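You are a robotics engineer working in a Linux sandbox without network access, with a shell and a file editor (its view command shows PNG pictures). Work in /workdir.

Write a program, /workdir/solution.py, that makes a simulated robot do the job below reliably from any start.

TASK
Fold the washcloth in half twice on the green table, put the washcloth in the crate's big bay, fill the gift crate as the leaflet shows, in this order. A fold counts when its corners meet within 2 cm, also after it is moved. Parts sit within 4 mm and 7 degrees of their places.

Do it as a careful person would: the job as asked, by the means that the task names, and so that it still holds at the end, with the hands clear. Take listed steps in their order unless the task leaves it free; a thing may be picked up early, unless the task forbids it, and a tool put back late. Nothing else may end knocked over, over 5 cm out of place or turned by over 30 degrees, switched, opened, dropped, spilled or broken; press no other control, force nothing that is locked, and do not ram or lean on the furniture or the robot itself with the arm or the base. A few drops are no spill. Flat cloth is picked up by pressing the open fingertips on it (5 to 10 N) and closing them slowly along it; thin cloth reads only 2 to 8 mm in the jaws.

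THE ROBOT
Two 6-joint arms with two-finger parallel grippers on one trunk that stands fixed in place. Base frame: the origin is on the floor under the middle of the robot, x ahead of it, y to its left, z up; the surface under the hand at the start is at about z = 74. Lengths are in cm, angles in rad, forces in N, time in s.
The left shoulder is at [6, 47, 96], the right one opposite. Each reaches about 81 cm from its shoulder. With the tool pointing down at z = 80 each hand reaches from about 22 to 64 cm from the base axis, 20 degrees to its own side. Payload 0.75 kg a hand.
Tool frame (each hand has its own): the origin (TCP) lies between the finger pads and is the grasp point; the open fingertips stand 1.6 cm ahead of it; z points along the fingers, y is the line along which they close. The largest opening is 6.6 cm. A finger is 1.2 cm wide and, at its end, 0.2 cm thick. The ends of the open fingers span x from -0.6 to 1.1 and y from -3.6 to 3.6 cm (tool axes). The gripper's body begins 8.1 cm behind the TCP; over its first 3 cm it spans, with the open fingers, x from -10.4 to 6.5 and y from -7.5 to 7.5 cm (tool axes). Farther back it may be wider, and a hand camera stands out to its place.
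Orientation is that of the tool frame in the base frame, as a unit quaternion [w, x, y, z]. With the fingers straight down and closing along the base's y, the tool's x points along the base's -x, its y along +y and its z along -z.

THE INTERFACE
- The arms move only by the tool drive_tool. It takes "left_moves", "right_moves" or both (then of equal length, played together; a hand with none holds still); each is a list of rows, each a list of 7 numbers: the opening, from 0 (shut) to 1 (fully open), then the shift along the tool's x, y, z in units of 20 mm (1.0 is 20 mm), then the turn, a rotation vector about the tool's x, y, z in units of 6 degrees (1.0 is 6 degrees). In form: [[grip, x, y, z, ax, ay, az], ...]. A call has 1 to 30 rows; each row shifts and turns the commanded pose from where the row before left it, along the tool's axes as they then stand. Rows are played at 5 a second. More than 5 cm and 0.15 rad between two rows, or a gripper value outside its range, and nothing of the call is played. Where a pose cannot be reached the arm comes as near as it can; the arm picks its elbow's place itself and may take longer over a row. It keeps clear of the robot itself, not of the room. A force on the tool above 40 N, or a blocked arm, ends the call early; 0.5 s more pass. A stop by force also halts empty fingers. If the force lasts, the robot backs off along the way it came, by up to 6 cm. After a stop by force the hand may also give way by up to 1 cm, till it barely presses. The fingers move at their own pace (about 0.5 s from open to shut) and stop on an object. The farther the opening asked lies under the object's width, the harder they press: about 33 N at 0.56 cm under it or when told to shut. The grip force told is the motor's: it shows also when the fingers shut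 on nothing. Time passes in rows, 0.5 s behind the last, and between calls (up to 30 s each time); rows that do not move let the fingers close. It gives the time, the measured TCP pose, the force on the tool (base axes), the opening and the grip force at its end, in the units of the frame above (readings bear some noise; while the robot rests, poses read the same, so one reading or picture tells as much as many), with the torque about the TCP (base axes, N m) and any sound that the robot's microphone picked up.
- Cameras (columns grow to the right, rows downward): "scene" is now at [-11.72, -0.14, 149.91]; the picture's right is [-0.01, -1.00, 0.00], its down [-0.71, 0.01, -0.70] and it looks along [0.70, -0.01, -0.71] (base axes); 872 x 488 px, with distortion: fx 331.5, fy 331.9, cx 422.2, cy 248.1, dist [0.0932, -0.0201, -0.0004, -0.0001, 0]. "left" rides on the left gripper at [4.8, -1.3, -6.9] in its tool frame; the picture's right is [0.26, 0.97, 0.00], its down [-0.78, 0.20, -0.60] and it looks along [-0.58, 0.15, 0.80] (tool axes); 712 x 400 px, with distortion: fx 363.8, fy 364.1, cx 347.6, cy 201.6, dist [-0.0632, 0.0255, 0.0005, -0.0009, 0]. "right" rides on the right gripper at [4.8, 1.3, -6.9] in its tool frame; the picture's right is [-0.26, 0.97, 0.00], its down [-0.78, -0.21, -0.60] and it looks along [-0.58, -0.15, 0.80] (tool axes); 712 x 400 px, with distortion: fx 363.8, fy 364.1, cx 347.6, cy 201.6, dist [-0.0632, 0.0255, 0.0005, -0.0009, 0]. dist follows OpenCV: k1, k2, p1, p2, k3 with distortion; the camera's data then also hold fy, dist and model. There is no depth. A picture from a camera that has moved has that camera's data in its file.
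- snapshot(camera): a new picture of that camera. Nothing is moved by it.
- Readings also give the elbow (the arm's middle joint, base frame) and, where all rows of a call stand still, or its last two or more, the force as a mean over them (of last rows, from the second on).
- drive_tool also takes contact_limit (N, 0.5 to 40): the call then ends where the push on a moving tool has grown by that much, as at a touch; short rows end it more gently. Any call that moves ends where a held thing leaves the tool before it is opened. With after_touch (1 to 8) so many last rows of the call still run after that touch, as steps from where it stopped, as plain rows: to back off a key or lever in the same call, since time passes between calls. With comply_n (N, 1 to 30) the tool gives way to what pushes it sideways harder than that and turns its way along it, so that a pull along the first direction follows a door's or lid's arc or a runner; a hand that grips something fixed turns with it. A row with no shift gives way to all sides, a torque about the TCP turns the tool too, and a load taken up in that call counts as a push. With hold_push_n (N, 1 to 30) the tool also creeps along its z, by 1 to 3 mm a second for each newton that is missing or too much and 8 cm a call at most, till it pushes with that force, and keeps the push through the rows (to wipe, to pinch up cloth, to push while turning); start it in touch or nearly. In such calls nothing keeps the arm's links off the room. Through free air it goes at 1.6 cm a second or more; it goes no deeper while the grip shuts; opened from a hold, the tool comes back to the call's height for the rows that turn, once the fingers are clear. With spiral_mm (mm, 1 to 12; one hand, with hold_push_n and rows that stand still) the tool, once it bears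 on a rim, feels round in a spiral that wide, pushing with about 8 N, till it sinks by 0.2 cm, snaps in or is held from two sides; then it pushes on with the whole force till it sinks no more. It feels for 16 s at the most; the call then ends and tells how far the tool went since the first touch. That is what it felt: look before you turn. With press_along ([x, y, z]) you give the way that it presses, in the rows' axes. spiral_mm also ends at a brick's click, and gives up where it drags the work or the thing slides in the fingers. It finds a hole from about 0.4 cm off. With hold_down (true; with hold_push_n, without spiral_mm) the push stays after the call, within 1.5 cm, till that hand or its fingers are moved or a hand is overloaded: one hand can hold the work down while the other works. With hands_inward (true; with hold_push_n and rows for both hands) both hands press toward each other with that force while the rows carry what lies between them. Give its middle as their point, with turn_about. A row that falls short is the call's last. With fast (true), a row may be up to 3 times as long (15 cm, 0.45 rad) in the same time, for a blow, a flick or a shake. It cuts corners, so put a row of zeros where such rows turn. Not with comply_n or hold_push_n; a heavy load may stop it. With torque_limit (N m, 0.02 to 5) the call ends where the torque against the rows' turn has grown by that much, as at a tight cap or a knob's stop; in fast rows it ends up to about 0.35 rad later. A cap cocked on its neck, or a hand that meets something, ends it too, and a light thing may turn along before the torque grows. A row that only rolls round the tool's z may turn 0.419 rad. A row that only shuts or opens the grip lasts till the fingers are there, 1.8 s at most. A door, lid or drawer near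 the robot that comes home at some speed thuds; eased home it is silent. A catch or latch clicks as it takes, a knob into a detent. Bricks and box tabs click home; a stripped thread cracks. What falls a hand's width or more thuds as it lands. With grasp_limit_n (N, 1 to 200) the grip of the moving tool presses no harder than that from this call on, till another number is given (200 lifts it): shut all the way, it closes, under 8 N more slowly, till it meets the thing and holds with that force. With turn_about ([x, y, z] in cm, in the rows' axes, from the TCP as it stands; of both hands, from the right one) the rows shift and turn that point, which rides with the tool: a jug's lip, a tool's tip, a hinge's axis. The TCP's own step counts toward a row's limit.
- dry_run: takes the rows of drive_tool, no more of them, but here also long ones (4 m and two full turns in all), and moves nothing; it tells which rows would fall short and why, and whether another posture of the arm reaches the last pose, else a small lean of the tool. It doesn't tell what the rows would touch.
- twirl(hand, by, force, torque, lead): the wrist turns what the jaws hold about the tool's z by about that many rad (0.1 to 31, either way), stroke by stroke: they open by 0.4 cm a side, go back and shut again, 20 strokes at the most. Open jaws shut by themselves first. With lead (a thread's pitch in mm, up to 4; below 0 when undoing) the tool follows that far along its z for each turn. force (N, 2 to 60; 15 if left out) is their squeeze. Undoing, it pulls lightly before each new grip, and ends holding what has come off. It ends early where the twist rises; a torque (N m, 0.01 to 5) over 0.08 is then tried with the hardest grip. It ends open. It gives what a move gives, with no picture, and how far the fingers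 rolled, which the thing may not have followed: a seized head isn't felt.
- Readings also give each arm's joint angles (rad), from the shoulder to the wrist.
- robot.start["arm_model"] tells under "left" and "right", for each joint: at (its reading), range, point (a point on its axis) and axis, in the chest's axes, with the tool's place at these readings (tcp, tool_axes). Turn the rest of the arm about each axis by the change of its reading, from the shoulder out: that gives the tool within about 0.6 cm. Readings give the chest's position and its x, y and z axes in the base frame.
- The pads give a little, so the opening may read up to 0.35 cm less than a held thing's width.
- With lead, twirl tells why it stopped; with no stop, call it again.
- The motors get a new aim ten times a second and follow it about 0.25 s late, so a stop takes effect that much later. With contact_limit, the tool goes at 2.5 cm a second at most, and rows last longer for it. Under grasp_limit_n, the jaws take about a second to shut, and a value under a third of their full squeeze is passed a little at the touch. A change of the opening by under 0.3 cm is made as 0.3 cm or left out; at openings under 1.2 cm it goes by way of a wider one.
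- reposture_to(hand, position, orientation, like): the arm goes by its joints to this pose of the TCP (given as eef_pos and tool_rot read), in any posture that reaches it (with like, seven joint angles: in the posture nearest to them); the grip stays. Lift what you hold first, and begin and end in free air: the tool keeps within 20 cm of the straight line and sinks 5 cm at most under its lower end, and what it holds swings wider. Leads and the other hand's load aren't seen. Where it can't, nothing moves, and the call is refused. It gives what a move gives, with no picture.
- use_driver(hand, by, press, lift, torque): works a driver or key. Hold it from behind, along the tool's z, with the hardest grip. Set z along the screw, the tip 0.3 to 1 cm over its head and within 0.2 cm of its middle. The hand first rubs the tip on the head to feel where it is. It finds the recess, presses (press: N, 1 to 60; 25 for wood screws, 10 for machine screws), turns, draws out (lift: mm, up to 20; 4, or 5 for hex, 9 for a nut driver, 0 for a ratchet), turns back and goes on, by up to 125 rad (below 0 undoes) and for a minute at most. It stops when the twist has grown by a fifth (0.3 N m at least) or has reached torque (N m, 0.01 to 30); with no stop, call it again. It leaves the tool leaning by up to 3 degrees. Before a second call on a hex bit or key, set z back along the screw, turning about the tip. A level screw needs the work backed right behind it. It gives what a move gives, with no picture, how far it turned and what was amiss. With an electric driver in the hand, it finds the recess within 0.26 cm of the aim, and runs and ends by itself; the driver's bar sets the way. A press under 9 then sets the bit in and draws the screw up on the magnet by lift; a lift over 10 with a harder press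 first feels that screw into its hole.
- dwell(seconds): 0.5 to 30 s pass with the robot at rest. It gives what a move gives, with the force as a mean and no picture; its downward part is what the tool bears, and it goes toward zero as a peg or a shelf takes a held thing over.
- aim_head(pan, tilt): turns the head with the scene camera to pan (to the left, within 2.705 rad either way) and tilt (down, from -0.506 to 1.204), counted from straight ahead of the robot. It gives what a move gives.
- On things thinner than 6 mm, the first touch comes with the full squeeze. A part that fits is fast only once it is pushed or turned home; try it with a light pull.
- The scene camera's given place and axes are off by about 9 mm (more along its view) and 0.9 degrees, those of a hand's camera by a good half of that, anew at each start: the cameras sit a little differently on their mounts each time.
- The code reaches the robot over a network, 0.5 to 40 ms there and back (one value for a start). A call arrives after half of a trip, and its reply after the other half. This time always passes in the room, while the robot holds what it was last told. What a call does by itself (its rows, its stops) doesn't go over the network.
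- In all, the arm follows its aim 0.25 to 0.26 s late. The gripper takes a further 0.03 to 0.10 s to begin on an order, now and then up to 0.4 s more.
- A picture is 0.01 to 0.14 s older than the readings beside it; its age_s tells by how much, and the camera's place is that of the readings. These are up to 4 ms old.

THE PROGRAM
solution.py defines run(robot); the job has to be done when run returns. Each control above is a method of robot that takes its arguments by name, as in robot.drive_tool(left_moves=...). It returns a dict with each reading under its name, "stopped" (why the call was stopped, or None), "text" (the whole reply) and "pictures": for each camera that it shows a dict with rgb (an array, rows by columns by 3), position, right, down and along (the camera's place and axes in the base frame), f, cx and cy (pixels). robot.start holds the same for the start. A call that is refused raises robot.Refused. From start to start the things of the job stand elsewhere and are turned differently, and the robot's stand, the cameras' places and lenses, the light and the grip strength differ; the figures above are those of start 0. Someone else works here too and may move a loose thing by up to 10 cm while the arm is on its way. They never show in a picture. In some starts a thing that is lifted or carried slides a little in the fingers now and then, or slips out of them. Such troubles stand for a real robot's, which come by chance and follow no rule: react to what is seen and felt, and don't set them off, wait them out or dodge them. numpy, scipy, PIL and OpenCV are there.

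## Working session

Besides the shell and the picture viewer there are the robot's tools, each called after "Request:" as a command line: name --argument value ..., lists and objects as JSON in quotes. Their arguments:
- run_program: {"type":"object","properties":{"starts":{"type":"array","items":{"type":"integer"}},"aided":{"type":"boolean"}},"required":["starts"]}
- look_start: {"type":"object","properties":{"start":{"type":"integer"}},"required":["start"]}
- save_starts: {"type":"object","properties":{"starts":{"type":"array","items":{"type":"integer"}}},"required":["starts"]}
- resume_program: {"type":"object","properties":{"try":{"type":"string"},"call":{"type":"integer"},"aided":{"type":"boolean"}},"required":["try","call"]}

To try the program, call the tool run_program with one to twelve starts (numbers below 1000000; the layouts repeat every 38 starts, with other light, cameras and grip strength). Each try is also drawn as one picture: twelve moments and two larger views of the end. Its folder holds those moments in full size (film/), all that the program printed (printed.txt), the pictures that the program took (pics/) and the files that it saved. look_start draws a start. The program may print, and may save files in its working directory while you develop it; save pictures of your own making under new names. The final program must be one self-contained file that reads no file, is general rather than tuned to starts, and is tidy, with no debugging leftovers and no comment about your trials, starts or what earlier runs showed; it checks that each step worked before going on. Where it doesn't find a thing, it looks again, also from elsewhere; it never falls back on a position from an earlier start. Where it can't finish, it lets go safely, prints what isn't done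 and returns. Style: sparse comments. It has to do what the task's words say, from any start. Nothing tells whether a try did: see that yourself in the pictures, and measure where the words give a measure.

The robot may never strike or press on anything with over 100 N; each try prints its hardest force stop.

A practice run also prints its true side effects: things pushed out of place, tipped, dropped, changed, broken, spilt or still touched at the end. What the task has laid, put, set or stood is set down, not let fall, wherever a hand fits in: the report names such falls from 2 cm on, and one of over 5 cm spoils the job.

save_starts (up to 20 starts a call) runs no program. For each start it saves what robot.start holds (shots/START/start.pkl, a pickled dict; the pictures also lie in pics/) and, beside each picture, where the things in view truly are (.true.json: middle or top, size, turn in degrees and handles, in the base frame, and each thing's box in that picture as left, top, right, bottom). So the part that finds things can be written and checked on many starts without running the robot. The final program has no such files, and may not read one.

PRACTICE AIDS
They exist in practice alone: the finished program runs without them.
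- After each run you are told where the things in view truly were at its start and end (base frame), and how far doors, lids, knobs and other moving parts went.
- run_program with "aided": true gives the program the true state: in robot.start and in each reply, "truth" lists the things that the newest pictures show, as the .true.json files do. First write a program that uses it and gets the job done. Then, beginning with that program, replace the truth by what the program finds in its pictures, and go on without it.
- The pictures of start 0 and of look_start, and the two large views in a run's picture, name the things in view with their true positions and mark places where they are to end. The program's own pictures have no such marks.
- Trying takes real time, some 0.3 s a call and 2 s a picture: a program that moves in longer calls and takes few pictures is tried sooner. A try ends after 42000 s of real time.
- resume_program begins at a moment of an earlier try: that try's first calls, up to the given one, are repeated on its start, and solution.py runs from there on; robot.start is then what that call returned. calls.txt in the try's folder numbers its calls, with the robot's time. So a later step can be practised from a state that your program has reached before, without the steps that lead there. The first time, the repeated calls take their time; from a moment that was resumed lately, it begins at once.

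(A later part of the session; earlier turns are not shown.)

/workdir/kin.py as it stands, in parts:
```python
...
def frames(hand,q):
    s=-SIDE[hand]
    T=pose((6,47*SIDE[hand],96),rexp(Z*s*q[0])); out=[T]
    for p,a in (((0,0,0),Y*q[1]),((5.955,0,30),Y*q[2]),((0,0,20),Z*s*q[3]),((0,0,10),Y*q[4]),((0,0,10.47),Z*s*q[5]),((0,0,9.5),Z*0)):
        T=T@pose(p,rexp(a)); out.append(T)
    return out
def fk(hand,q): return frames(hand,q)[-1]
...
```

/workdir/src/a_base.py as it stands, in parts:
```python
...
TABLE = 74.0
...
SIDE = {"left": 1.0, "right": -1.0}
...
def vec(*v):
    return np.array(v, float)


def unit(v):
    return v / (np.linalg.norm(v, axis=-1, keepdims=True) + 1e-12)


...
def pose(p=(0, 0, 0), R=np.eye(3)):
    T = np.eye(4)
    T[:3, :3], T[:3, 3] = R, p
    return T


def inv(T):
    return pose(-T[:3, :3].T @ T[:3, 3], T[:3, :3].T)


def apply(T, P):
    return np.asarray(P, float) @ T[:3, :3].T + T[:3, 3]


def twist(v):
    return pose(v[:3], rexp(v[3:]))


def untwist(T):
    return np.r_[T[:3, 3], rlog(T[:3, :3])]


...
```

View /workdir/tmp/m.png

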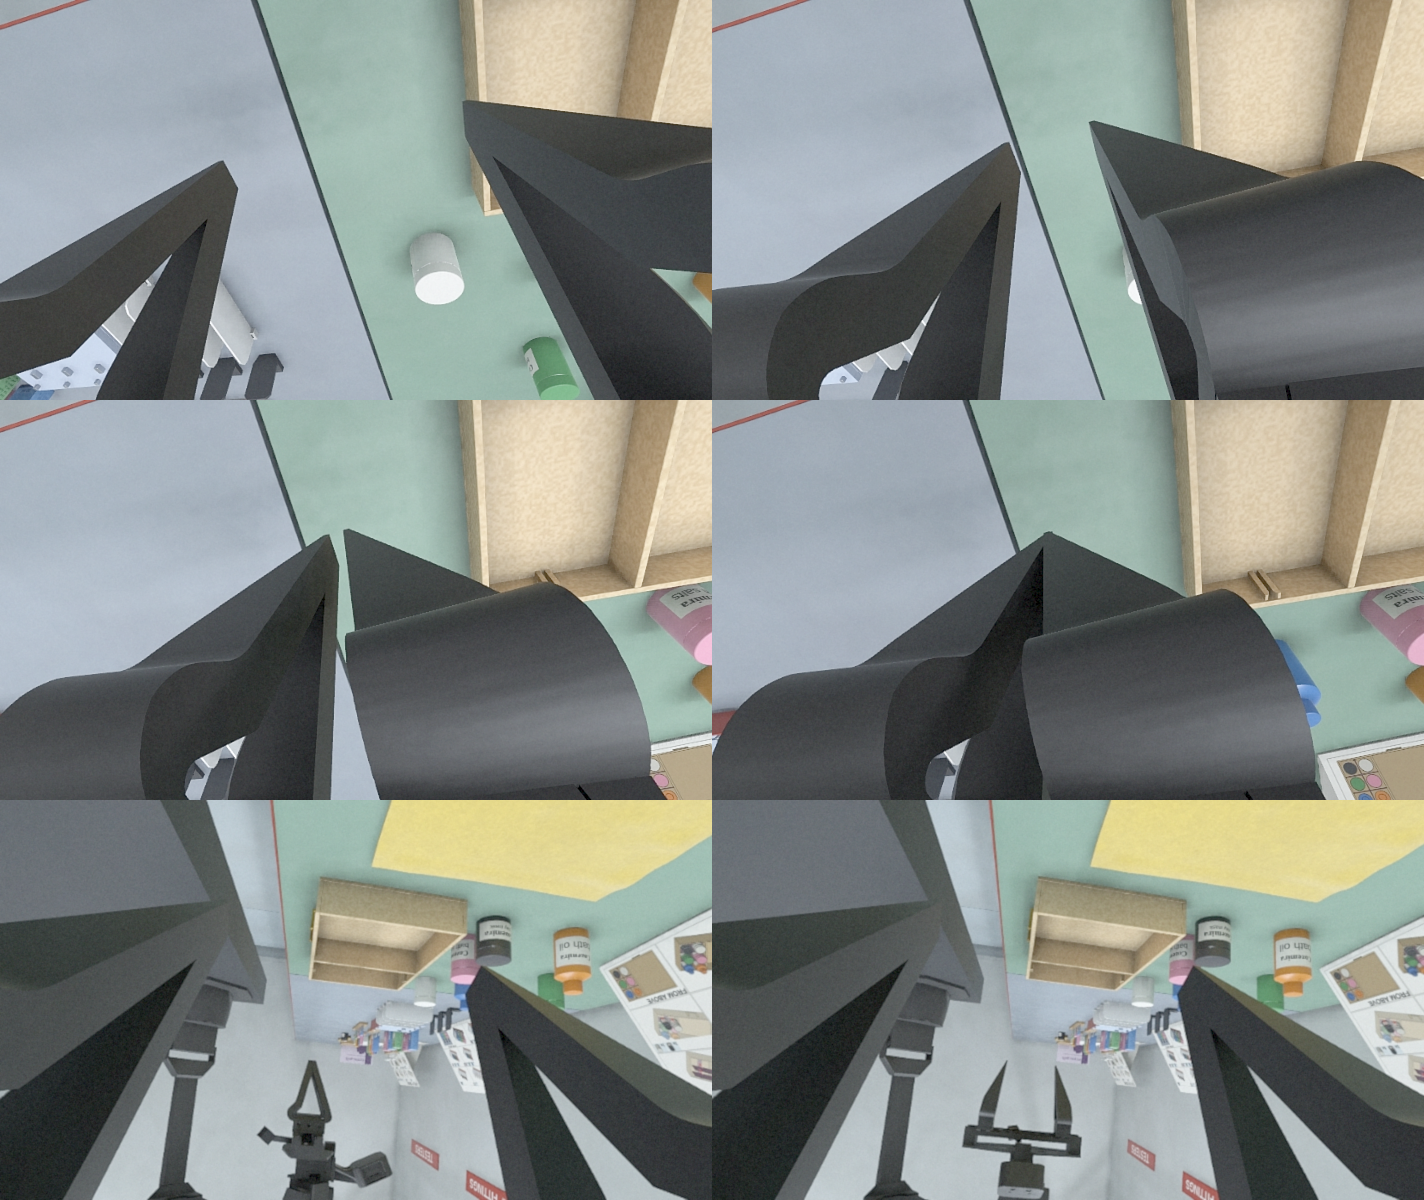

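```bash
cd /workdir; cat > src/b_vision.py <<'EOF'
from src.a_base import *


# Pictures and edge fitting

PAINT = {
    "table": ((112, 156, 135),) * 2,
    "wood": ((208, 180, 135), (128, 96, 58)),
    "rack": ((165, 132, 95), (100, 76, 50)),
    "purple": ((118, 76, 116), (68, 38, 64)),
    "card": ((225, 222, 212), (165, 160, 150)),
    "brass": ((190, 150, 45), (105, 80, 22)),
    "cloth": ((222, 196, 62), (170, 145, 40)),
    "orange": ((235, 140, 55), (170, 90, 25)),
    "blue": ((75, 120, 200), (35, 70, 140)),
    "pink": ((232, 150, 190), (165, 95, 125)),
    "green": ((80, 165, 95), (42, 105, 55)),
    "white": ((232, 236, 238), (165, 170, 168)),
    "black": ((62, 66, 72), (28, 31, 33)),
    "finger": ((30, 32, 32),) * 2,
}


class View:
    """One picture with its lens; points are in the camera's own frame."""

    def __init__(self, picture):
        self.rgb = np.ascontiguousarray(picture["rgb"][..., :3])
        self.h, self.w = self.rgb.shape[:2]
        self.f = vec(picture["f"], picture.get("fy", picture["f"]))
        self.c = vec(picture["cx"], picture["cy"])
        self.dist = np.array(picture.get("dist", np.zeros(5)), float)
        U, _, V = np.linalg.svd(np.array([picture["right"], picture["down"], picture["along"]], float).T)
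        self.told = pose(picture["position"], U @ V)
        self.img = self.rgb.astype(np.float32)
        self.free = np.ones((self.h, self.w), bool)

    def project(self, P):
        P = np.asarray(P, float)
        n = P[..., :2] / np.maximum(P[..., 2:], 1e-3)
        r2 = np.minimum((n * n).sum(-1), 3.0)
        k1, k2, p1, p2, k3 = self.dist
        x, y = np.clip(n[..., 0], -2, 2), np.clip(n[..., 1], -2, 2)
        skew = np.stack([2 * p1 * x * y + p2 * (r2 + 2 * x * x), p1 * (r2 + 2 * y * y) + 2 * p2 * x * y], -1)
        return (n * (1 + r2 * (k1 + r2 * (k2 + r2 * k3)))[..., None] + skew) * self.f + self.c

    def rays(self, uv):
        uv = np.asarray(uv, float)
        d = np.concatenate([(uv - self.c) / self.f, np.ones(uv.shape[:-1] + (1,))], -1)
        for _ in range(8):
            d[..., :2] += 0.9 * (uv - self.project(d)) / self.f
        return unit(d)

    def sees(self, uv, margin=3):
        u, v = uv[..., 0], uv[..., 1]
        inside = (u > margin) & (v > margin) & (u < self.w - 1 - margin) & (v < self.h - 1 - margin)
        return inside & self.free[np.clip(v, 0, self.h - 1).astype(int), np.clip(u, 0, self.w - 1).astype(int)]

    def sample(self, uv, img=None):
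        img = self.img if img is None else img
        flat = np.asarray(uv, np.float32).reshape(-1, 2)
        n = len(flat)
        grid = np.zeros((-(-max(n, 1) // 512) * 512, 2), np.float32)
        grid[:n] = flat
        out = cv2.remap(img, grid.reshape(-1, 512, 2), None, cv2.INTER_LINEAR, borderMode=cv2.BORDER_REPLICATE)
        return out.reshape((-1,) + img.shape[2:])[:n].reshape(uv.shape[:-1] + img.shape[2:])


class Shape:
    """Boxes (x0, x1, y0, y1, z0, z1, paint) and upright cylinders (radius, z0, z1, paint)."""

    def __init__(self, boxes=(), tubes=(), step=0.5):
        self.boxes, self.tubes = list(boxes), list(tubes)
        P, D = [np.zeros((0, 3))], [np.zeros((0, 3))]
        for box in self.boxes:
            span = np.reshape(box[:6], (3, 2)).astype(float)
            for a in range(3):
                length = span[a, 1] - span[a, 0]
                n = max(1, int(round(length / step)))
                for u in span[(a + 1) % 3]:
                    for v in span[(a + 2) % 3]:
                        p = np.zeros((n, 3))
                        p[:, a] = span[a, 0] + (np.arange(n) + 0.5) * length / n
                        p[:, (a + 1) % 3], p[:, (a + 2) % 3] = u, v
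                        P.append(p)
                        D.append(np.tile(np.eye(3)[a], (n, 1)))
        for r, z0, z1, _ in self.tubes:
            a = np.linspace(0, 2 * np.pi, int(2 * np.pi * r / step) + 1)[1:]
            for z in (z0, z1):
                P.append(np.c_[r * np.cos(a), r * np.sin(a), np.full(len(a), z)])
                D.append(np.c_[-np.sin(a), np.cos(a), 0 * a])
        self.P, self.D, self.step = np.vstack(P), np.vstack(D), step

    def edges(self, eye):
        P, D = [self.P], [self.D]
        for r, z0, z1, _ in self.tubes:
            d = np.hypot(eye[0], eye[1])
            z = np.arange(z0 + self.step / 2, z1, self.step)
            for s in (-1, 1) if d > r else ():
                a = np.arctan2(eye[1], eye[0]) + s * np.arccos(r / d)
                P.append(np.c_[np.full(len(z), r * np.cos(a)), np.full(len(z), r * np.sin(a)), z])
                D.append(np.tile(Z, (len(z), 1)))
        return np.vstack(P), np.vstack(D)

    def hits(self, o, d):
        """Yields depth, face axis and paint of each solid along the rays."""
        d = np.where(np.abs(d) < 1e-9, 1e-9, d)
        for box in self.boxes:
            a, b = (np.array(box[0:6:2]) - o) / d, (np.array(box[1:6:2]) - o) / d
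            near = np.minimum(a, b)
            t = near.max(1)
            yield np.where((t < np.maximum(a, b).min(1)) & (t > 0), t, np.inf), near.argmax(1), box[6]
        for r, z0, z1, paint in self.tubes:
            A, B = (d[:, :2] ** 2).sum(1), d[:, :2] @ o[:2]
            disc = B * B - A * (o[:2] @ o[:2] - r * r)
            root = np.sqrt(np.maximum(disc, 0))
            a, b = (z0 - o[2]) / d[:, 2], (z1 - o[2]) / d[:, 2]
            side, cap = (-B - root) / A, np.minimum(a, b)
            t = np.maximum(side, cap)
            hit = (disc > 0) & (t > 0) & (t < np.minimum((root - B) / A, np.maximum(a, b)))
            yield np.where(hit, t, np.inf), np.where(cap > side, 2, 0), paint


def cast(camera, rays, scene):
    """Depth, expected colour and index of the thing that each ray meets first."""
    down = (rays @ camera[:3, :3].T)[:, 2]
    depth = np.where(down < -1e-3, (TABLE - camera[2, 3]) / np.minimum(down, -1e-3), 1e3) + 0.02
    colour = np.tile(vec(*PAINT["table"][0]), (len(rays), 1))
    index = np.full(len(rays), -1)
    for k, (shape, T) in enumerate(scene):
        M = inv(T) @ camera
        for t, axis, paint in shape.hits(M[:3, 3], rays @ M[:3, :3].T):
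            m = t < depth
            depth[m], index[m] = t[m], k
            colour[m] = np.array(PAINT[paint])[(axis[m] != 2).astype(int)]
    return depth, colour, index


def image_normals(view, P, D):
    uv = view.project(P)
    t = unit(view.project(P + 0.01 * D) - uv)
    return uv, np.stack([-t[:, 1], t[:, 0]], -1)


def visible_edges(view, camera, shape, T, others=(), margin=3):
    """Edge points of a shape that should show, with the colour step across each."""
    M = inv(camera) @ T
    P, D = shape.edges(inv(M)[:3, 3])
    C = apply(M, P)
    uv, n = image_normals(view, C, D @ M[:3, :3].T)
    m = (C[:, 2] > 2) & (view.sees(uv, margin) | (margin < 0))
    P, D, C, uv, n = P[m], D[m], C[m], uv[m], n[m]
    scene = [(shape, T), *others]
    (d0, c0, i0), (d1, c1, i1) = (cast(camera, view.rays(uv + s * 0.4 * n), scene) for s in (-1, 1))
    far = np.linalg.norm(C, axis=1)
    slack = 0.25 + 0.015 * far
    own = ((i0 == 0) & (np.abs(d0 - far) < slack)) | ((i1 == 0) & (np.abs(d1 - far) < slack))
    m = own & (np.minimum(d0, d1) > far - slack) & (np.linalg.norm(c1 - c0, axis=1) > 25)
    return P[m], D[m], (c1 - c0)[m]


def find_steps(view, uv, n, step, reach):
    """Offset along each normal to the expected colour step, and how clear it is."""
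    s = np.arange(-reach - 2, reach + 2.01, 0.5)
    line = uv[:, None] + s[:, None] * n[:, None]
    t = np.stack([n[:, 1], -n[:, 0]], -1)[:, None]
    profile = sum(view.sample(line + k * t) for k in (-2, -1, 0, 1, 2)) / 5
    slope = profile[:, 3:] + profile[:, 2:-1] - profile[:, 1:-2] - profile[:, :-3]
    s = (s[1:-2] + s[2:-1]) / 2
    size = np.linalg.norm(step, axis=1)
    along = np.einsum("ijk,ik->ij", slope, step / size[:, None])
    g = (along - 0.5 * np.sqrt(np.maximum((slope ** 2).sum(-1) - along ** 2, 0))) / size[:, None]
    peak = (g[:, 1:-1] >= g[:, :-2]) & (g[:, 1:-1] > g[:, 2:])
    merit = np.where(peak, np.minimum(g[:, 1:-1], 0.6) * np.exp(-0.7 * (s[1:-1] / reach) ** 2), -1)
    i, k = np.arange(len(uv)), merit.argmax(1) + 1
    a, b, c = along[i, k - 1], along[i, k], along[i, k + 1]
    offset = s[k] + 0.5 * np.clip(0.5 * (a - c) / np.minimum(a - 2 * b + c, -1e-6), -1, 1)
    good = (merit.max(1) > 0) & view.sees(uv + offset[:, None] * n)
    return offset, np.where(good, np.clip((g[i, k] - 0.06) / 0.25, 0, 1), 0)


def edge_terms(view, M, edges, reach):
    """Pixel offsets of the edges, their weights, and their slopes against a twist of the shape."""
    P, D, step = edges
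    R = M[:3, :3]
    C = apply(M, P)
    uv, n = image_normals(view, C, D @ R.T)
    offset, clear = find_steps(view, uv, n, step, reach)
    G = np.stack([((view.project(C + 0.01 * R[:, a]) - uv) * n).sum(1) * 100 for a in range(3)], -1)
    return offset, clear, np.c_[G, np.cross(P, G)]


def fit_edges(view, M, edges, cov, reaches=(8, 5, 3, 2, 2)):
    """Refines a shape's pose M in the camera; cov is the doubt about M in the shape's frame.
    Gives the pose, the information that the picture holds on it and the share of edges found."""
    start, prior = M, np.linalg.inv(cov)
    info, share = np.zeros((6, 6)), 0.0
    if len(edges[0]) < 6:
        return M, info, share
    for reach in reaches:
        offset, clear, J = edge_terms(view, M, edges, reach)
        x0, x = untwist(inv(start) @ M), np.zeros(6)
        for scale in (reach / 2, reach / 4, reach / 4):
            w = clear / (1 + ((offset - J @ x) / scale) ** 2) ** 2 / (0.35 * reach) ** 2
            info = (J * w[:, None]).T @ J
            x = np.linalg.solve(info + prior, J.T @ (w * offset) - prior @ x0)
        M = M @ twist(x)
        share = np.mean((clear > 0.15) & (np.abs(offset - J @ x) < 1.0))
    return M, info, share


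def search_edges(view, M, edges, cov, count=6):
    """Poses within cov at which the picture shows most of the expected colour steps."""
    rng = np.random.default_rng(0)
    pick = rng.permutation(len(edges[0]))[:160]
    P, D, step = (e[pick] for e in edges)
    _, n = image_normals(view, apply(M, P), D @ M[:3, :3].T)
    step = unit(step).astype(np.float32)
    root = np.linalg.cholesky(cov)
    spread = np.median(np.std([view.project(apply(M @ twist(root @ z), P)) for z in rng.normal(size=(20, 6))], 0))
    zs = rng.normal(size=(2500, 6)) * 1.2
    for blur, width in ((spread / 5, 0.3), (spread / 9, 0.15), (spread / 16, 0.07), (spread / 25, 0)):
        blur = max(blur, 1.0)
        soft = cv2.GaussianBlur(view.img, (0, 0), blur * 0.7)
        x = zs @ root.T
        C = np.einsum("kij,nj->kni", Rotation.from_rotvec(x[:, 3:]).as_matrix(), P) + x[:, None, :3]
        uv = view.project(apply(M, C))
        g = view.sample(uv + blur * n, soft) - view.sample(uv - blur * n, soft)
        along = (g * step).sum(-1)
        match = np.clip(along - 0.5 * np.sqrt(np.maximum((g * g).sum(-1) - along ** 2, 0)), -15, 40) / 40
        score = (match * view.sees(uv)).mean(1) - 0.002 * (zs * zs).sum(1)
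        zs = zs[np.argsort(-score)]
        if width:
            zs = np.vstack([zs[:40], np.repeat(zs[:40], 25, 0) + width * rng.normal(size=(1000, 6))])
    keep = [zs[0]]
    for z in zs[1:200]:
        if len(keep) < count and min(np.linalg.norm(z - k) for k in keep) > 0.8:
            keep.append(z)
    return [M @ twist(root @ z) for z in keep]
EOF
cat > dev.py <<'EOF'
from src.b_vision import *
import pickle, kin
np.set_printoptions(precision=2,suppress=True,linewidth=200)
def loadpic(p):
    p=dict(p)
    if p['rgb'].ndim<3: p['rgb']=cv2.imdecode(p['rgb'],1)
    return p
def draw(view,M,edges,im=None,col=(0,0,255),k=1):
    if im is None: im=cv2.resize(cv2.cvtColor(view.rgb,cv2.COLOR_RGB2BGR),None,fx=k,fy=k,interpolation=cv2.INTER_CUBIC)
    for u,v in (view.project(apply(M,edges[0]))+.5)*k-.5:
        if abs(u)<1e4 and abs(v)<1e4: cv2.circle(im,(int(round(u)),int(round(v))),1 if k>1 else 0,col,-1)
    return im
def grid(ims,n,path='tmp/m.png'):
    ims=list(ims); h=max(i.shape[0] for i in ims); w=max(i.shape[1] for i in ims)
    ims=[cv2.copyMakeBorder(i,0,h-i.shape[0],0,w-i.shape[1],0) for i in ims]
    while len(ims)%n: ims.append(ims[0]*0)
    cv2.imwrite(path,np.vstack([np.hstack(ims[i:i+n]) for i in range(0,len(ims),n)]))
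EOF
cat > t1.py <<'EOF'
from dev import *
import time,sys
CRATE=Shape([(-10.2,10.2,-17.1,17.1,0,.6,'wood'),(-10.2,-9.6,-17.1,17.1,0,5.2,'wood'),(9.6,10.2,-17.1,17.1,0,5.2,'wood'),(-9.6,9.6,-17.1,-16.5,0,5.2,'wood'),(-9.6,9.6,16.5,17.1,0,5.2,'wood'),(-9.6,9.6,-3.7,-3.1,.6,5.2,'wood'),(-9.6,9.6,-16.5,-3.7,.1,.6,'wood'),(-9.6,9.6,-3.1,16.5,.1,.6,'wood')])
out={}
for s in (0,2,5):
  C,log=pickle.load(open(f'runs/007_start{s}/log.pkl','rb'))
  T=pose((C[0],C[1],74)); ims=[]; res=[]
  for tag,h,r,p in log:
    if tag not in 'cs': continue
    v=View(loadpic(p)); t0=time.time()
    if h!='scene': v.free=cv2.dilate((cv2.GaussianBlur(v.rgb,(0,0),1.5).max(2)<52).astype(np.uint8),np.ones((9,9)))==0
    M=inv(v.told)@T
    A=inv(M); Ad=np.zeros((6,6)); R=A[:3,:3]; Ad[:3,:3]=Ad[3:,3:]=R; Ad[:3,3:]=np.cross(A[:3,3],R.T).T
    cov=Ad@np.diag([.8]*3+[.04 if h!='scene' else .012]*3)**2@Ad.T
    e=visible_edges(v,v.told,CRATE,T)
    best=None
    for M1 in search_edges(v,M,e,cov):
        e1=visible_edges(v,T@inv(M1),CRATE,T)
        M2,info,sh=fit_edges(v,M1,e1,cov)
        if best is None or sh>best[2]: best=(M2,info,sh)
    e1=visible_edges(v,T@inv(best[0]),CRATE,T)
    M2,info,sh=fit_edges(v,best[0],e1,cov,(3,2,2,2))
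    cam=T@inv(M2)
    d=untwist(inv(v.told)@cam)
    if s==0: print(h,len(e1[0]),round(sh,2),d[:3],np.degrees(d[3:]),round(time.time()-t0,1))
    res.append((h,r,v.told,cam,info,sh))
    ims.append(draw(v,M2,e1))
  out[s]=(T,res)
  print(s,[round(x[5],2) for x in res])
  if s==0: grid(ims[1:5],2)
pickle.dump(out,open('tmp/fits.pkl','wb'))
EOF
python3 t1.py
```

```text
scene 951 0.97 [ 0.54  0.9  -1.39] [-0.94 -0.38  0.03] 0.5
right 448 0.88 [-0.14  0.35 -0.41] [ 1.33 -1.47 -1.28] 0.4
right 455 0.89 [-0.27  0.21 -0.47] [ 2.28  0.45 -0.88] 0.4
right 380 0.88 [ 0.24  0.39 -0.2 ] [ 0.32 -1.85 -2.42] 0.4
right 578 0.94 [0.26 0.43 0.23] [-0.43 -1.13 -2.03] 0.4
right 578 0.77 [-0.05  0.03 -0.42] [1.47 0.43 0.07] 0.4
right 568 0.9 [-0.06  0.28 -0.13] [ 2.37 -0.26 -2.22] 0.4
right 542 0.9 [0.35 0.32 0.13] [-1.34 -0.85 -1.78] 0.4
right 554 0.89 [ 0.3   0.42 -0.24] [ 2.21 -0.73 -1.05] 0.4
right 478 0.78 [0.3  0.26 0.02] [ 0.27 -1.84 -2.51] 0.4
right 514 0.98 [0.42 0.53 0.22] [-0.05 -1.13 -1.59] 0.4
right 423 0.98 [0.34 0.4  0.17] [-0.48 -0.68 -1.69] 0.4
right 418 0.85 [0.32 0.05 0.02] [ 0.34 -1.8  -2.49] 0.4
right 467 0.85 [-0.15  0.08 -0.43] [ 1.7   0.66 -0.06] 0.4
right 413 0.89 [-0.22 -0.03 -0.71] [ 1.38 -0.49 -1.14] 0.4
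right 481 0.86 [ 0.07  0.39 -0.2 ] [ 2.3   0.9  -0.18] 0.4
right 667 0.84 [-0.19  0.23 -0.08] [ 2.11  1.16 -0.93] 0.5
right 464 0.89 [ 0.21  0.19 -0.1 ] [-0.92 -1.19 -2.27] 0.4
right 375 0.89 [-0.04  0.36 -0.51] [ 2.25 -0.05 -0.5 ] 0.3
right 527 0.88 [-0.11  0.05 -0.14] [0.75 1.95 0.36] 0.4
right 458 0.88 [-0.19  0.19 -0.2 ] [ 2.03  1.23 -1.46] 0.3
right 525 0.77 [ 0.09  0.17 -0.38] [ 1.24 -1.43 -1.52] 0.3
right 435 0.97 [ 0.41  0.44 -0.02] [-1.04 -0.34 -2.04] 0.4
right 642 0.71 [ 0.07  0.2  -0.49] [1.54 0.09 0.22] 0.4
right 465 0.9 [-0.45  0.46 -0.15] [ 1.5  -0.3  -2.16] 0.4
right 384 0.84 [-0.12  0.3  -0.23] [ 1.01 -1.48 -2.19] 0.4
right 612 0.78 [-0.12  0.13 -0.05] [1.35 1.57 0.15] 0.4
right 561 0.97 [0.16 0.46 0.07] [-1.04 -1.02 -1.81] 0.4
right 487 0.92 [-0.01  0.52 -0.31] [ 1.95 -1.31 -1.13] 0.4
0 [np.float64(0.97), np.float64(0.88), np.float64(0.89), np.float64(0.88), np.float64(0.94), np.float64(0.77), np.float64(0.9), np.float64(0.9), np.float64(0.89), np.float64(0.78), np.float64(0.98), np.float64(0.98), np.float64(0.85), np.float64(0.85), np.float64(0.89), np.float64(0.86), np.float64(0.84), np.float64(0.89), np.float64(0.89), np.float64(0.88), np.float64(0.88), np.float64(0.77), np.float64(0.97), np.float64(0.71), np.float64(0.9), np.float64(0.84), np.float64(0.78), np.float64(0.97), np.float64(0.92)]
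2 [np.float64(0.96), np.float64(0.87), np.float64(0.78), np.float64(0.79), np.float64(0.91), np.float64(0.71), np.float64(0.88), np.float64(0.83), np.float64(0.78), np.float64(0.77), np.float64(0.94), np.float64(0.97), np.float64(0.8), np.float64(0.78), np.float64(0.84), np.float64(0.84), np.float64(0.82), np.float64(0.85), np.float64(0.64), np.float64(0.86), np.float64(0.8), np.float64(0.7), np.float64(0.96), np.float64(0.7), np.float64(0.84), np.float64(0.85), np.float64(0.81), np.float64(0.89), np.float64(0.89)]
5 [np.float64(0.97), np.float64(0.89), np.float64(0.79), np.float64(0.88), np.float64(0.93), np.float64(0.71), np.float64(0.91), np.float64(0.86), np.float64(0.87), np.float64(0.8), np.float64(0.98), np.float64(0.99), np.float64(0.86), np.float64(0.76), np.float64(0.87), np.float64(0.85), np.float64(0.88), np.float64(0.89), np.float64(0.65), np.float64(0.87), np.float64(0.86), np.float64(0.69), np.float64(0.98), np.float64(0.74), np.float64(0.87), np.float64(0.87), np.float64(0.83), np.float64(0.89), np.float64(0.88)]
```

View /workdir/tmp/m.png

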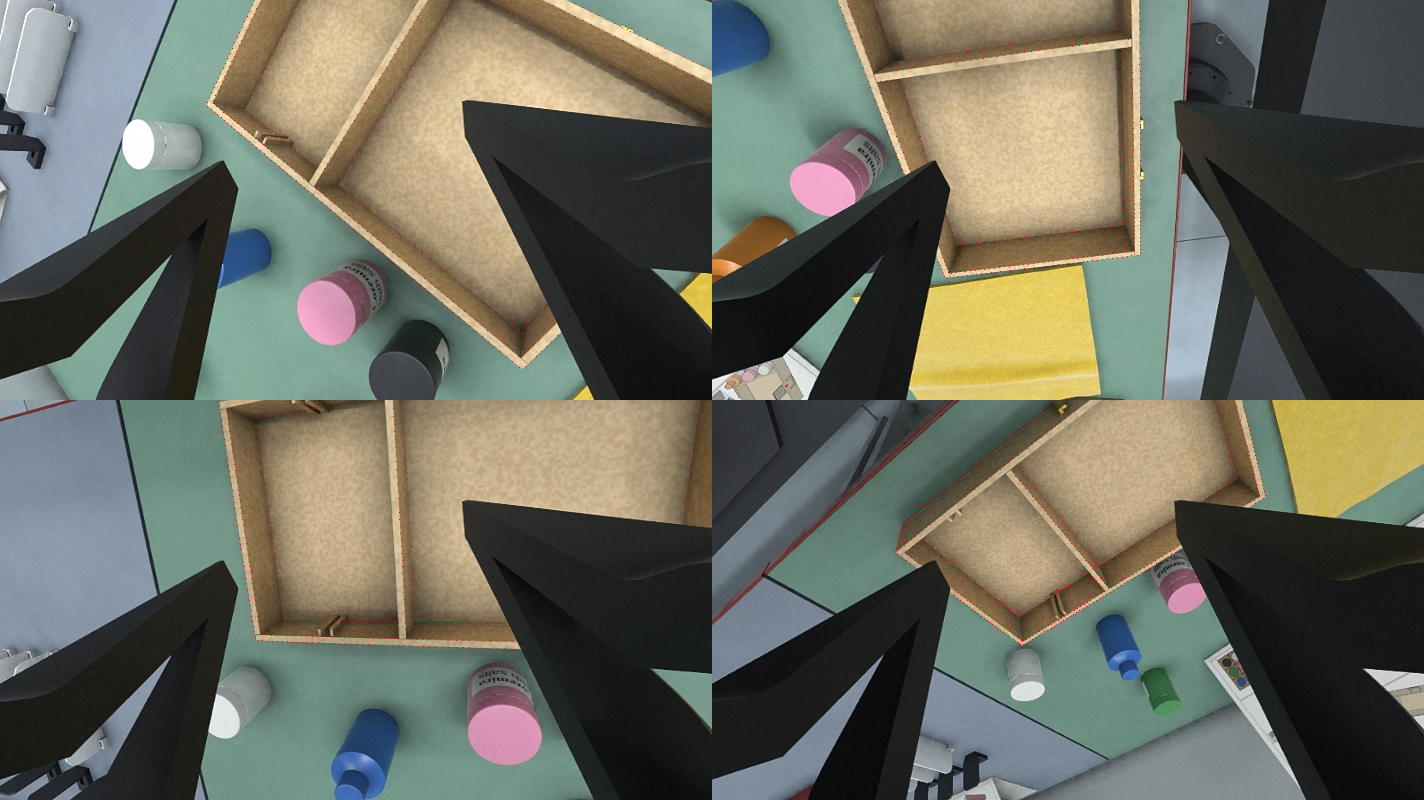

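```bash
cd /workdir; cat > t2.py <<'EOF'
from dev import *
from scipy.optimize import least_squares
from lib0 import qmat
out=pickle.load(open('tmp/fits.pkl','rb'))
def ortho(R):
    U,_,V=np.linalg.svd(R); return U@V
MOUNT=pose((4.76,1.26,-7.0),ortho(np.array([[-.256,.967,0],np.cross([-.577,-.153,.802],[-.256,.967,0]),[-.577,-.153,.802]]).T))
def torques(q,h='right'):
    F=kin.frames(h,q); s=-SIDE[h]
    ms=[(1,.8,(1,0,20)),(2,.5,(0,0,10)),(3,.4,(0,0,5)),(4,.1,(0,0,5)),(5,.7,(-1.5,0,-1))]
    ax=[Z*s,Y,Y,Z*s,Y,Z*s]; t=np.zeros(6)
    for j in range(6):
        for k,m,c in ms:
            if k>=j: t[j]+=(F[j][:3,:3]@ax[j])@np.cross(apply(F[k],c)-F[j][:3,3],-Z*9.8*m)/100
    return t
for s,(T,res) in out.items():
    res=[x for x in res if x[0]=='right']
    Q=np.array([np.delete(x[1]['right_joint angles'],2) for x in res]); TQ=np.array([torques(q) for q in Q])
    def R(x,mode):
        o=[]
        for (h,r,told,cam,info,sh),q,t in zip(res,Q,TQ):
            d=x[:6].copy()
            if 'k' in mode: d+=x[12:18]*t
            if 'b' in mode: d+=x[18:24]*np.tanh(t/.03)
            if 'g' in mode: d+=x[24:30]*(q-Q.mean(0))
            c=kin.fk(h,q+d)@MOUNT@twist(x[6:12])
            if 'T' in mode: c=twist(x[30:36])@c
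            o.append(untwist(inv(c)@cam))
        return np.array(o)
    for mode in ('','k','kb','g','kg','kbg','kbgT'):
        f=least_squares(lambda x:np.r_[(R(x,mode)/np.array([.05]*3+[.002]*3)).ravel(),x[:6]/.05,x[6:9]/.5,x[9:12]/.01,x[12:30]/.05,x[30:33]/1,x[33:36]/.02],np.zeros(36))
        e=R(f.x,mode)
        print(s,mode.ljust(5),'rms',e[:,:3].std(0),np.degrees(e[:,3:].std(0)),'off',np.degrees(f.x[:6]),'mount',f.x[6:9],np.degrees(f.x[9:12]))
        if mode in('kb','kbg'): print('     k',np.degrees(f.x[12:18]),'b',np.degrees(f.x[18:24]),'g',f.x[24:30]*100)
EOF
python3 t2.py
```

```text
0       rms [0.14 0.15 0.13] [0.38 0.32 0.35] off [ 0.19  0.59 -1.32 -1.27  1.98 -0.5 ] mount [0.17 0.02 0.06] [ 0.4  -0.54 -0.45]
0 k     rms [0.15 0.15 0.1 ] [0.3  0.21 0.31] off [ 0.17  0.95 -2.83 -1.27  1.94 -0.53] mount [0.18 0.05 0.06] [ 0.34 -0.54 -0.46]
0 kb    rms [0.15 0.15 0.1 ] [0.3  0.21 0.31] off [ 0.17  0.47 -1.46 -1.26  1.94 -0.54] mount [0.18 0.05 0.06] [ 0.34 -0.54 -0.45]
     k [ 0.   -0.06  0.44  1.94 -0.3   2.3 ] b [ 0.    0.47 -1.46 -0.21  0.03  0.31] g [0. 0. 0. 0. 0. 0.]
0 g     rms [0.11 0.12 0.09] [0.27 0.28 0.33] off [ 0.18  0.78 -0.77 -1.26  1.22 -0.48] mount [ 0.19  0.18 -0.3 ] [ 0.36 -0.55 -0.46]
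0 kg    rms [0.1  0.12 0.09] [0.27 0.25 0.29] off [ 0.18 -0.23 -2.51 -1.25  1.3  -0.51] mount [ 0.19  0.14 -0.25] [ 0.4  -0.55 -0.46]
0 kbg   rms [0.1  0.12 0.09] [0.27 0.25 0.28] off [ 0.18 -0.11 -1.26 -1.24  1.3  -0.52] mount [ 0.19  0.13 -0.25] [ 0.41 -0.55 -0.46]
     k [-0.    0.2   0.44  0.22 -0.4   3.71] b [ 0.   -0.11 -1.26 -0.15 -0.1   0.25] g [-1.64 -3.12 -0.21 -1.98 -0.32 -0.46]
0 kbgT  rms [0.07 0.11 0.06] [0.24 0.18 0.21] off [ 0.68 -0.46 -0.15 -1.38  1.62 -0.22] mount [ 0.23  0.02 -0.15] [ 0.29 -0.55 -0.45]
2       rms [0.12 0.1  0.11] [0.15 0.23 0.16] off [-0.23 -0.38  0.37  0.76 -0.79  1.72] mount [-0.19  0.57 -0.34] [ 0.32 -0.04  0.08]
2 k     rms [0.11 0.08 0.08] [0.17 0.17 0.13] off [-0.21 -0.6   2.03  0.74 -0.55  1.73] mount [-0.2   0.53 -0.26] [ 0.26 -0.03  0.09]
2 kb    rms [0.1  0.08 0.08] [0.17 0.17 0.13] off [-0.21  0.24  1.1   0.75 -0.57  1.72] mount [-0.2   0.54 -0.27] [ 0.26 -0.02  0.1 ]
     k [-0.    0.04 -0.53  1.28  1.46  0.92] b [-0.   -0.83  1.1  -0.07 -0.09  0.25] g [0. 0. 0. 0. 0. 0.]
2 g     rms [0.06 0.07 0.07] [0.15 0.21 0.17] off [-0.21 -0.48  0.36  0.76 -0.69  1.74] mount [-0.22  0.54 -0.29] [ 0.35 -0.04  0.09]
2 kg    rms [0.05 0.06 0.06] [0.14 0.18 0.14] off [-0.2  -0.41  2.93  0.74 -0.63  1.74] mount [-0.21  0.57 -0.31] [ 0.3  -0.01  0.11]
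2 kbg   rms [0.05 0.06 0.05] [0.14 0.17 0.14] off [-0.2  -0.22  1.51  0.75 -0.61  1.74] mount [-0.21  0.57 -0.3 ] [ 0.3  -0.    0.12]
     k [ 0.    0.01 -0.72  0.78  1.88  0.51] b [-0.   -0.29  1.51 -0.09 -0.    0.24] g [ 0.32 -0.53 -1.26 -0.5  -0.32  0.  ]
2 kbgT  rms [0.04 0.06 0.04] [0.13 0.14 0.12] off [ 0.04 -0.14  1.04  0.76 -0.56  1.78] mount [-0.21  0.62 -0.34] [ 0.35 -0.02  0.1 ]
5       rms [0.09 0.08 0.06] [0.16 0.17 0.15] off [-0.83 -0.09  0.24  1.81 -0.35 -4.35] mount [-0.01  0.24  0.93] [-0.05  0.15 -0.11]
5 k     rms [0.09 0.07 0.06] [0.15 0.16 0.15] off [-0.84  0.06 -0.05  1.82 -0.43 -4.37] mount [-0.01  0.26  0.91] [-0.05  0.14 -0.11]
5 kb    rms [0.09 0.07 0.06] [0.15 0.16 0.15] off [-0.84  0.03 -0.02  1.82 -0.43 -4.37] mount [-0.01  0.26  0.91] [-0.05  0.14 -0.11]
     k [ 0.   -0.03  0.09  0.27 -0.43  0.34] b [-0.    0.03 -0.02 -0.05  0.    0.08] g [0. 0. 0. 0. 0. 0.]
5 g     rms [0.08 0.07 0.05] [0.15 0.17 0.15] off [-0.83 -0.03  0.48  1.82 -0.67 -4.35] mount [-0.    0.32  0.79] [-0.06  0.14 -0.11]
5 kg    rms [0.08 0.07 0.05] [0.14 0.16 0.16] off [-0.83 -1.58  0.89  1.82 -0.57 -4.36] mount [-0.01  0.28  0.84] [-0.04  0.14 -0.11]
5 kbg   rms [0.08 0.07 0.05] [0.14 0.16 0.16] off [-0.83 -0.83  0.47  1.82 -0.57 -4.36] mount [-0.01  0.28  0.84] [-0.04  0.14 -0.11]
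     k [ 0.    0.36 -0.16 -0.07 -0.24  0.7 ] b [ 0.   -0.83  0.47 -0.03 -0.03  0.07] g [-0.37 -4.17  0.06 -0.33  0.04 -0.04]
5 kbgT  rms [0.07 0.05 0.03] [0.1  0.11 0.08] off [-0.43 -0.91  0.65  1.71 -0.46 -4.06] mount [0.04 0.19 0.96] [-0.08  0.11 -0.12]
```

```bash
cd /workdir; cat > t3.py <<'EOF'
from dev import *
from collections import defaultdict
CRATE=Shape([(-10.2,10.2,-17.1,17.1,0,.6,'wood'),(-10.2,-9.6,-17.1,17.1,0,5.2,'wood'),(9.6,10.2,-17.1,17.1,0,5.2,'wood'),(-9.6,9.6,-17.1,-16.5,0,5.2,'wood'),(-9.6,9.6,16.5,17.1,0,5.2,'wood'),(-9.6,9.6,-3.7,-3.1,.6,5.2,'wood')])
out=pickle.load(open('tmp/fits.pkl','rb'))
acc=defaultdict(list)
for s in (0,2,5):
  C,log=pickle.load(open(f'runs/007_start{s}/log.pkl','rb')); T,res=out[s]
  for (tag,h,r,p),x in zip([l for l in log if l[0] in 'cs'],res):
    if h=='scene': continue
    v=View(loadpic(p)); v.free=cv2.dilate((cv2.GaussianBlur(v.rgb,(0,0),1.5).max(2)<52).astype(np.uint8),np.ones((9,9)))==0
    e=visible_edges(v,x[3],CRATE,T)
    o,c,J=edge_terms(v,inv(x[3])@T,e,3)
    for P,D,st,oo,cc,j in zip(*e,o,c,J):
        a=np.argmax(D); k=(a,)+tuple(np.round(np.delete(P,a),1))
        acc[k].append((oo,cc,*np.delete(j[:3],a),np.sign(st.sum())))
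for k in sorted(acc):
    A=np.array(acc[k]); 
    if len(A)<100: continue
    m=(A[:,1]>.15)&(np.abs(A[:,0])<2); B=A[m]
    if len(B)<20: print(k,len(A),'none');continue
    x=np.linalg.solve(B[:,2:4].T@B[:,2:4]+np.eye(2)*300,B[:,2:4].T@B[:,0])
    print('xyz'[k[0]],[float(a) for a in k[1:]],len(A),round(m.mean(),2),'clear',round(B[:,1].mean(),2),'shift',np.round(x*10,2),'mm; rms px',round(B[:,0].std(),2),round((B[:,0]-B[:,2:4]@x).std(),2),'toward bright',round((B[:,0]*B[:,4]).mean(),2))
EOF
python3 t3.py
```

```text
x [-17.1, 0.0] 289 0.34 clear 0.7 shift [-0.76 -0.73] mm; rms px 0.94 0.73 toward bright 0.46
x [-17.1, 5.2] 1332 1.0 clear 1.0 shift [ 0.04 -0.16] mm; rms px 0.13 0.13 toward bright 0.12
x [-16.5, 5.2] 1163 1.0 clear 1.0 shift [-0.25 -0.27] mm; rms px 0.19 0.12 toward bright 0.09
x [-3.7, 0.6] 1294 0.72 clear 0.64 shift [-0.29  0.69] mm; rms px 0.36 0.32 toward bright 0.0
x [-3.7, 5.2] 1623 1.0 clear 1.0 shift [ 0.09 -0.26] mm; rms px 0.16 0.12 toward bright 0.02
x [-3.1, 0.6] 1416 0.73 clear 0.6 shift [0.22 0.88] mm; rms px 0.39 0.36 toward bright -0.11
x [-3.1, 5.2] 1758 1.0 clear 1.0 shift [-0.07 -0.26] mm; rms px 0.15 0.12 toward bright 0.02
x [16.5, 5.2] 1936 0.99 clear 1.0 shift [ 0.4  -0.54] mm; rms px 0.27 0.17 toward bright -0.01
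x [17.1, 0.0] 280 0.99 clear 0.99 shift [0.11 0.22] mm; rms px 0.15 0.15 toward bright -0.18
x [17.1, 5.2] 2000 0.6 clear 0.99 shift [ 0.07 -0.39] mm; rms px 0.2 0.19 toward bright 0.15
y [-10.2, 0.0] 1106 0.87 clear 0.76 shift [-0.26  0.98] mm; rms px 0.42 0.39 toward bright 0.04
y [-10.2, 5.2] 2976 0.99 clear 1.0 shift [ 0.08 -0.18] mm; rms px 0.2 0.19 toward bright 0.13
y [-9.6, 5.2] 2346 0.99 clear 1.0 shift [-0.17  0.  ] mm; rms px 0.14 0.13 toward bright 0.2
y [9.6, 5.2] 4129 0.99 clear 1.0 shift [ 0.26 -0.38] mm; rms px 0.19 0.13 toward bright 0.05
y [10.2, 5.2] 4080 0.98 clear 1.0 shift [-0.16  0.01] mm; rms px 0.12 0.12 toward bright 0.16
z [-10.2, -17.1] 119 0.99 clear 0.99 shift [ 0.02 -0.01] mm; rms px 0.24 0.24 toward bright -0.05
```

```bash
cd /workdir; cat > t4.py <<'EOF'
from dev import *
from scipy.optimize import least_squares
exec(open('t2.py').read().split('for s,(T,res)')[0])
CRATE=Shape([(-10.2,10.2,-17.1,17.1,0,.6,'wood'),(-10.2,-9.6,-17.1,17.1,0,5.2,'wood'),(9.6,10.2,-17.1,17.1,0,5.2,'wood'),(-9.6,9.6,-17.1,-16.5,0,5.2,'wood'),(-9.6,9.6,16.5,17.1,0,5.2,'wood'),(-9.6,9.6,-3.7,-3.1,.6,5.2,'wood')])
new={}
for s in (0,2,5):
  C,log=pickle.load(open(f'runs/007_start{s}/log.pkl','rb')); T,res=out[s]; data=[]
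  for (tag,h,r,p),x in zip([l for l in log if l[0] in 'cs'],res):
    if h=='scene': continue
    v=View(loadpic(p)); v.free=cv2.dilate((cv2.GaussianBlur(v.rgb,(0,0),1.5).max(2)<52).astype(np.uint8),np.ones((9,9)))==0
    e=visible_edges(v,x[3],CRATE,T); m=e[0][:,2]>.7; e=[a[m] for a in e]
    M,info,sh=fit_edges(v,inv(x[3])@T,e,np.eye(6),(2,2,2))
    o,c,J=edge_terms(v,M,e,2); m=(c>.5)&(np.abs(o)<.7)
    uv,n=image_normals(v,apply(M,e[0]),e[1]@M[:3,:3].T)
    v.img=v.rgb=None
    data.append((v,M,e[0][m],(uv+o[:,None]*n)[m],n[m],np.sign(e[2].sum(1))[m],r,info))
  # intrinsics check
  def R(x):
    o=[]
    for i,(v,M,P,uv,n,sg,r,info) in enumerate(data):
        w=View.__new__(View); w.f=v.f*(1+x[0]); w.c=v.c+x[1:3]; w.dist=v.dist+[x[3],x[4],0,0,0]
        Mi=M
        def rr(M): return ((w.project(apply(M,P))-uv)*n).sum(1)+x[5]*sg
        r0=rr(M); J=np.array([(rr(M@twist(np.eye(6)[a]*1e-4))-r0)/1e-4 for a in range(6)]).T
        d=np.linalg.lstsq(J,r0,rcond=None)[0]; o.append(r0-J@d); ds[i]=M@twist(-d)
    return np.concatenate(o)
  ds={}
  f=least_squares(R,np.zeros(6),x_scale=[.01,1,1,.01,.01,.1],diff_step=None)
  print(s,'rms0',R(np.zeros(6)).std().round(3),'rms',R(f.x).std().round(3),np.round(f.x*[100,1,1,100,100,1],2))
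  R(np.r_[np.zeros(5),f.x[5]])
  new[s]=(T,[('right',d[6],None,T@inv(ds[i]),d[7],1) for i,d in enumerate(data)])
pickle.dump(new,open('tmp/fits2.pkl','wb'))
EOF
python3 t4.py; sed -i 's/fits.pkl/fits2.pkl/; s/for mode in (.*/for mode in ("","kb","kbg","kbgT"):/' t2.py; python3 t2.py; sed -i 's/fits2.pkl/fits.pkl/' t2.py
```

```text
0 rms0 0.192 rms 0.116 [-0.08 -0.41 -0.3  -0.27  0.15  0.16]
2 rms0 0.143 rms 0.13 [-0.02 -0.5  -0.37 -0.23  0.1   0.06]
5 rms0 0.187 rms 0.119 [-0.05 -0.5  -0.41 -0.24  0.13  0.15]
0       rms [0.13 0.14 0.12] [0.39 0.29 0.33] off [ 0.22  0.46 -1.23 -1.3   1.95 -0.47] mount [ 0.16 -0.01  0.1 ] [ 0.34 -0.53 -0.44]
0 kb    rms [0.14 0.15 0.1 ] [0.3 0.2 0.3] off [ 0.21  0.4  -1.12 -1.29  1.94 -0.51] mount [0.17 0.01 0.1 ] [ 0.29 -0.53 -0.44]
     k [ 0.   -0.06  0.28  1.71  0.01  2.13] b [ 0.    0.4  -1.12 -0.17  0.01  0.29] g [0. 0. 0. 0. 0. 0.]
0 kbg   rms [0.09 0.11 0.08] [0.28 0.24 0.27] off [ 0.21  0.09 -0.89 -1.27  1.23 -0.48] mount [ 0.18  0.11 -0.24] [ 0.35 -0.54 -0.45]
     k [-0.    0.09  0.28  0.12 -0.    3.4 ] b [-0.    0.09 -0.89 -0.12 -0.08  0.22] g [-1.68 -2.14 -0.48 -1.82 -0.25 -0.47]
0 kbgT  rms [0.06 0.1  0.06] [0.24 0.18 0.21] off [ 0.75 -0.25  0.17 -1.39  1.56 -0.19] mount [ 0.22  0.02 -0.18] [ 0.23 -0.54 -0.44]
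2       rms [0.13 0.1  0.1 ] [0.14 0.21 0.16] off [-0.26 -0.41  0.46  0.77 -0.86  1.68] mount [-0.2   0.57 -0.36] [ 0.27 -0.03  0.09]
2 kb    rms [0.13 0.08 0.07] [0.16 0.2  0.12] off [-0.24  0.23  1.16  0.77 -0.68  1.69] mount [-0.21  0.54 -0.3 ] [ 0.22 -0.02  0.1 ]
     k [ 0.    0.03 -0.54  1.13  1.3   0.7 ] b [-0.   -0.82  1.16 -0.07 -0.09  0.21] g [0. 0. 0. 0. 0. 0.]
2 kbg   rms [0.07 0.05 0.05] [0.13 0.2  0.15] off [-0.23 -0.29  1.65  0.76 -0.65  1.7 ] mount [-0.22  0.57 -0.31] [0.24 0.01 0.12]
     k [ 0.    0.01 -0.77  0.98  1.85  0.09] b [ 0.   -0.27  1.65 -0.09  0.02  0.2 ] g [ 0.42 -0.62 -1.24 -0.12 -0.14  0.02]
2 kbgT  rms [0.05 0.05 0.04] [0.13 0.14 0.12] off [-0.11 -0.22  1.21  0.76 -0.6   1.72] mount [-0.22  0.64 -0.38] [ 0.32 -0.01  0.11]
5       rms [0.06 0.07 0.05] [0.15 0.14 0.14] off [-0.86 -0.26  0.38  1.82 -0.42 -4.37] mount [-0.01  0.21  0.96] [-0.1   0.14 -0.11]
5 kb    rms [0.06 0.07 0.04] [0.15 0.14 0.14] off [-0.86 -0.06  0.19  1.83 -0.49 -4.39] mount [-0.    0.23  0.94] [-0.1   0.13 -0.12]
     k [-0.   -0.03  0.01  0.18 -0.34 -0.22] b [-0.   -0.06  0.19 -0.04  0.    0.08] g [0. 0. 0. 0. 0. 0.]
5 kbg   rms [0.06 0.06 0.04] [0.13 0.14 0.14] off [-0.85 -0.37  0.59  1.83 -0.69 -4.38] mount [-0.    0.28  0.84] [-0.11  0.13 -0.12]
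     k [ 0.    0.12 -0.16  0.19 -0.15 -0.06] b [ 0.   -0.37  0.59 -0.03  0.01  0.06] g [-0.41 -1.82 -0.21  0.06  0.19 -0.07]
5 kbgT  rms [0.03 0.03 0.02] [0.07 0.07 0.06] off [-0.5  -0.43  0.73  1.73 -0.58 -4.02] mount [0.06 0.22 0.92] [-0.11  0.1  -0.14]
```

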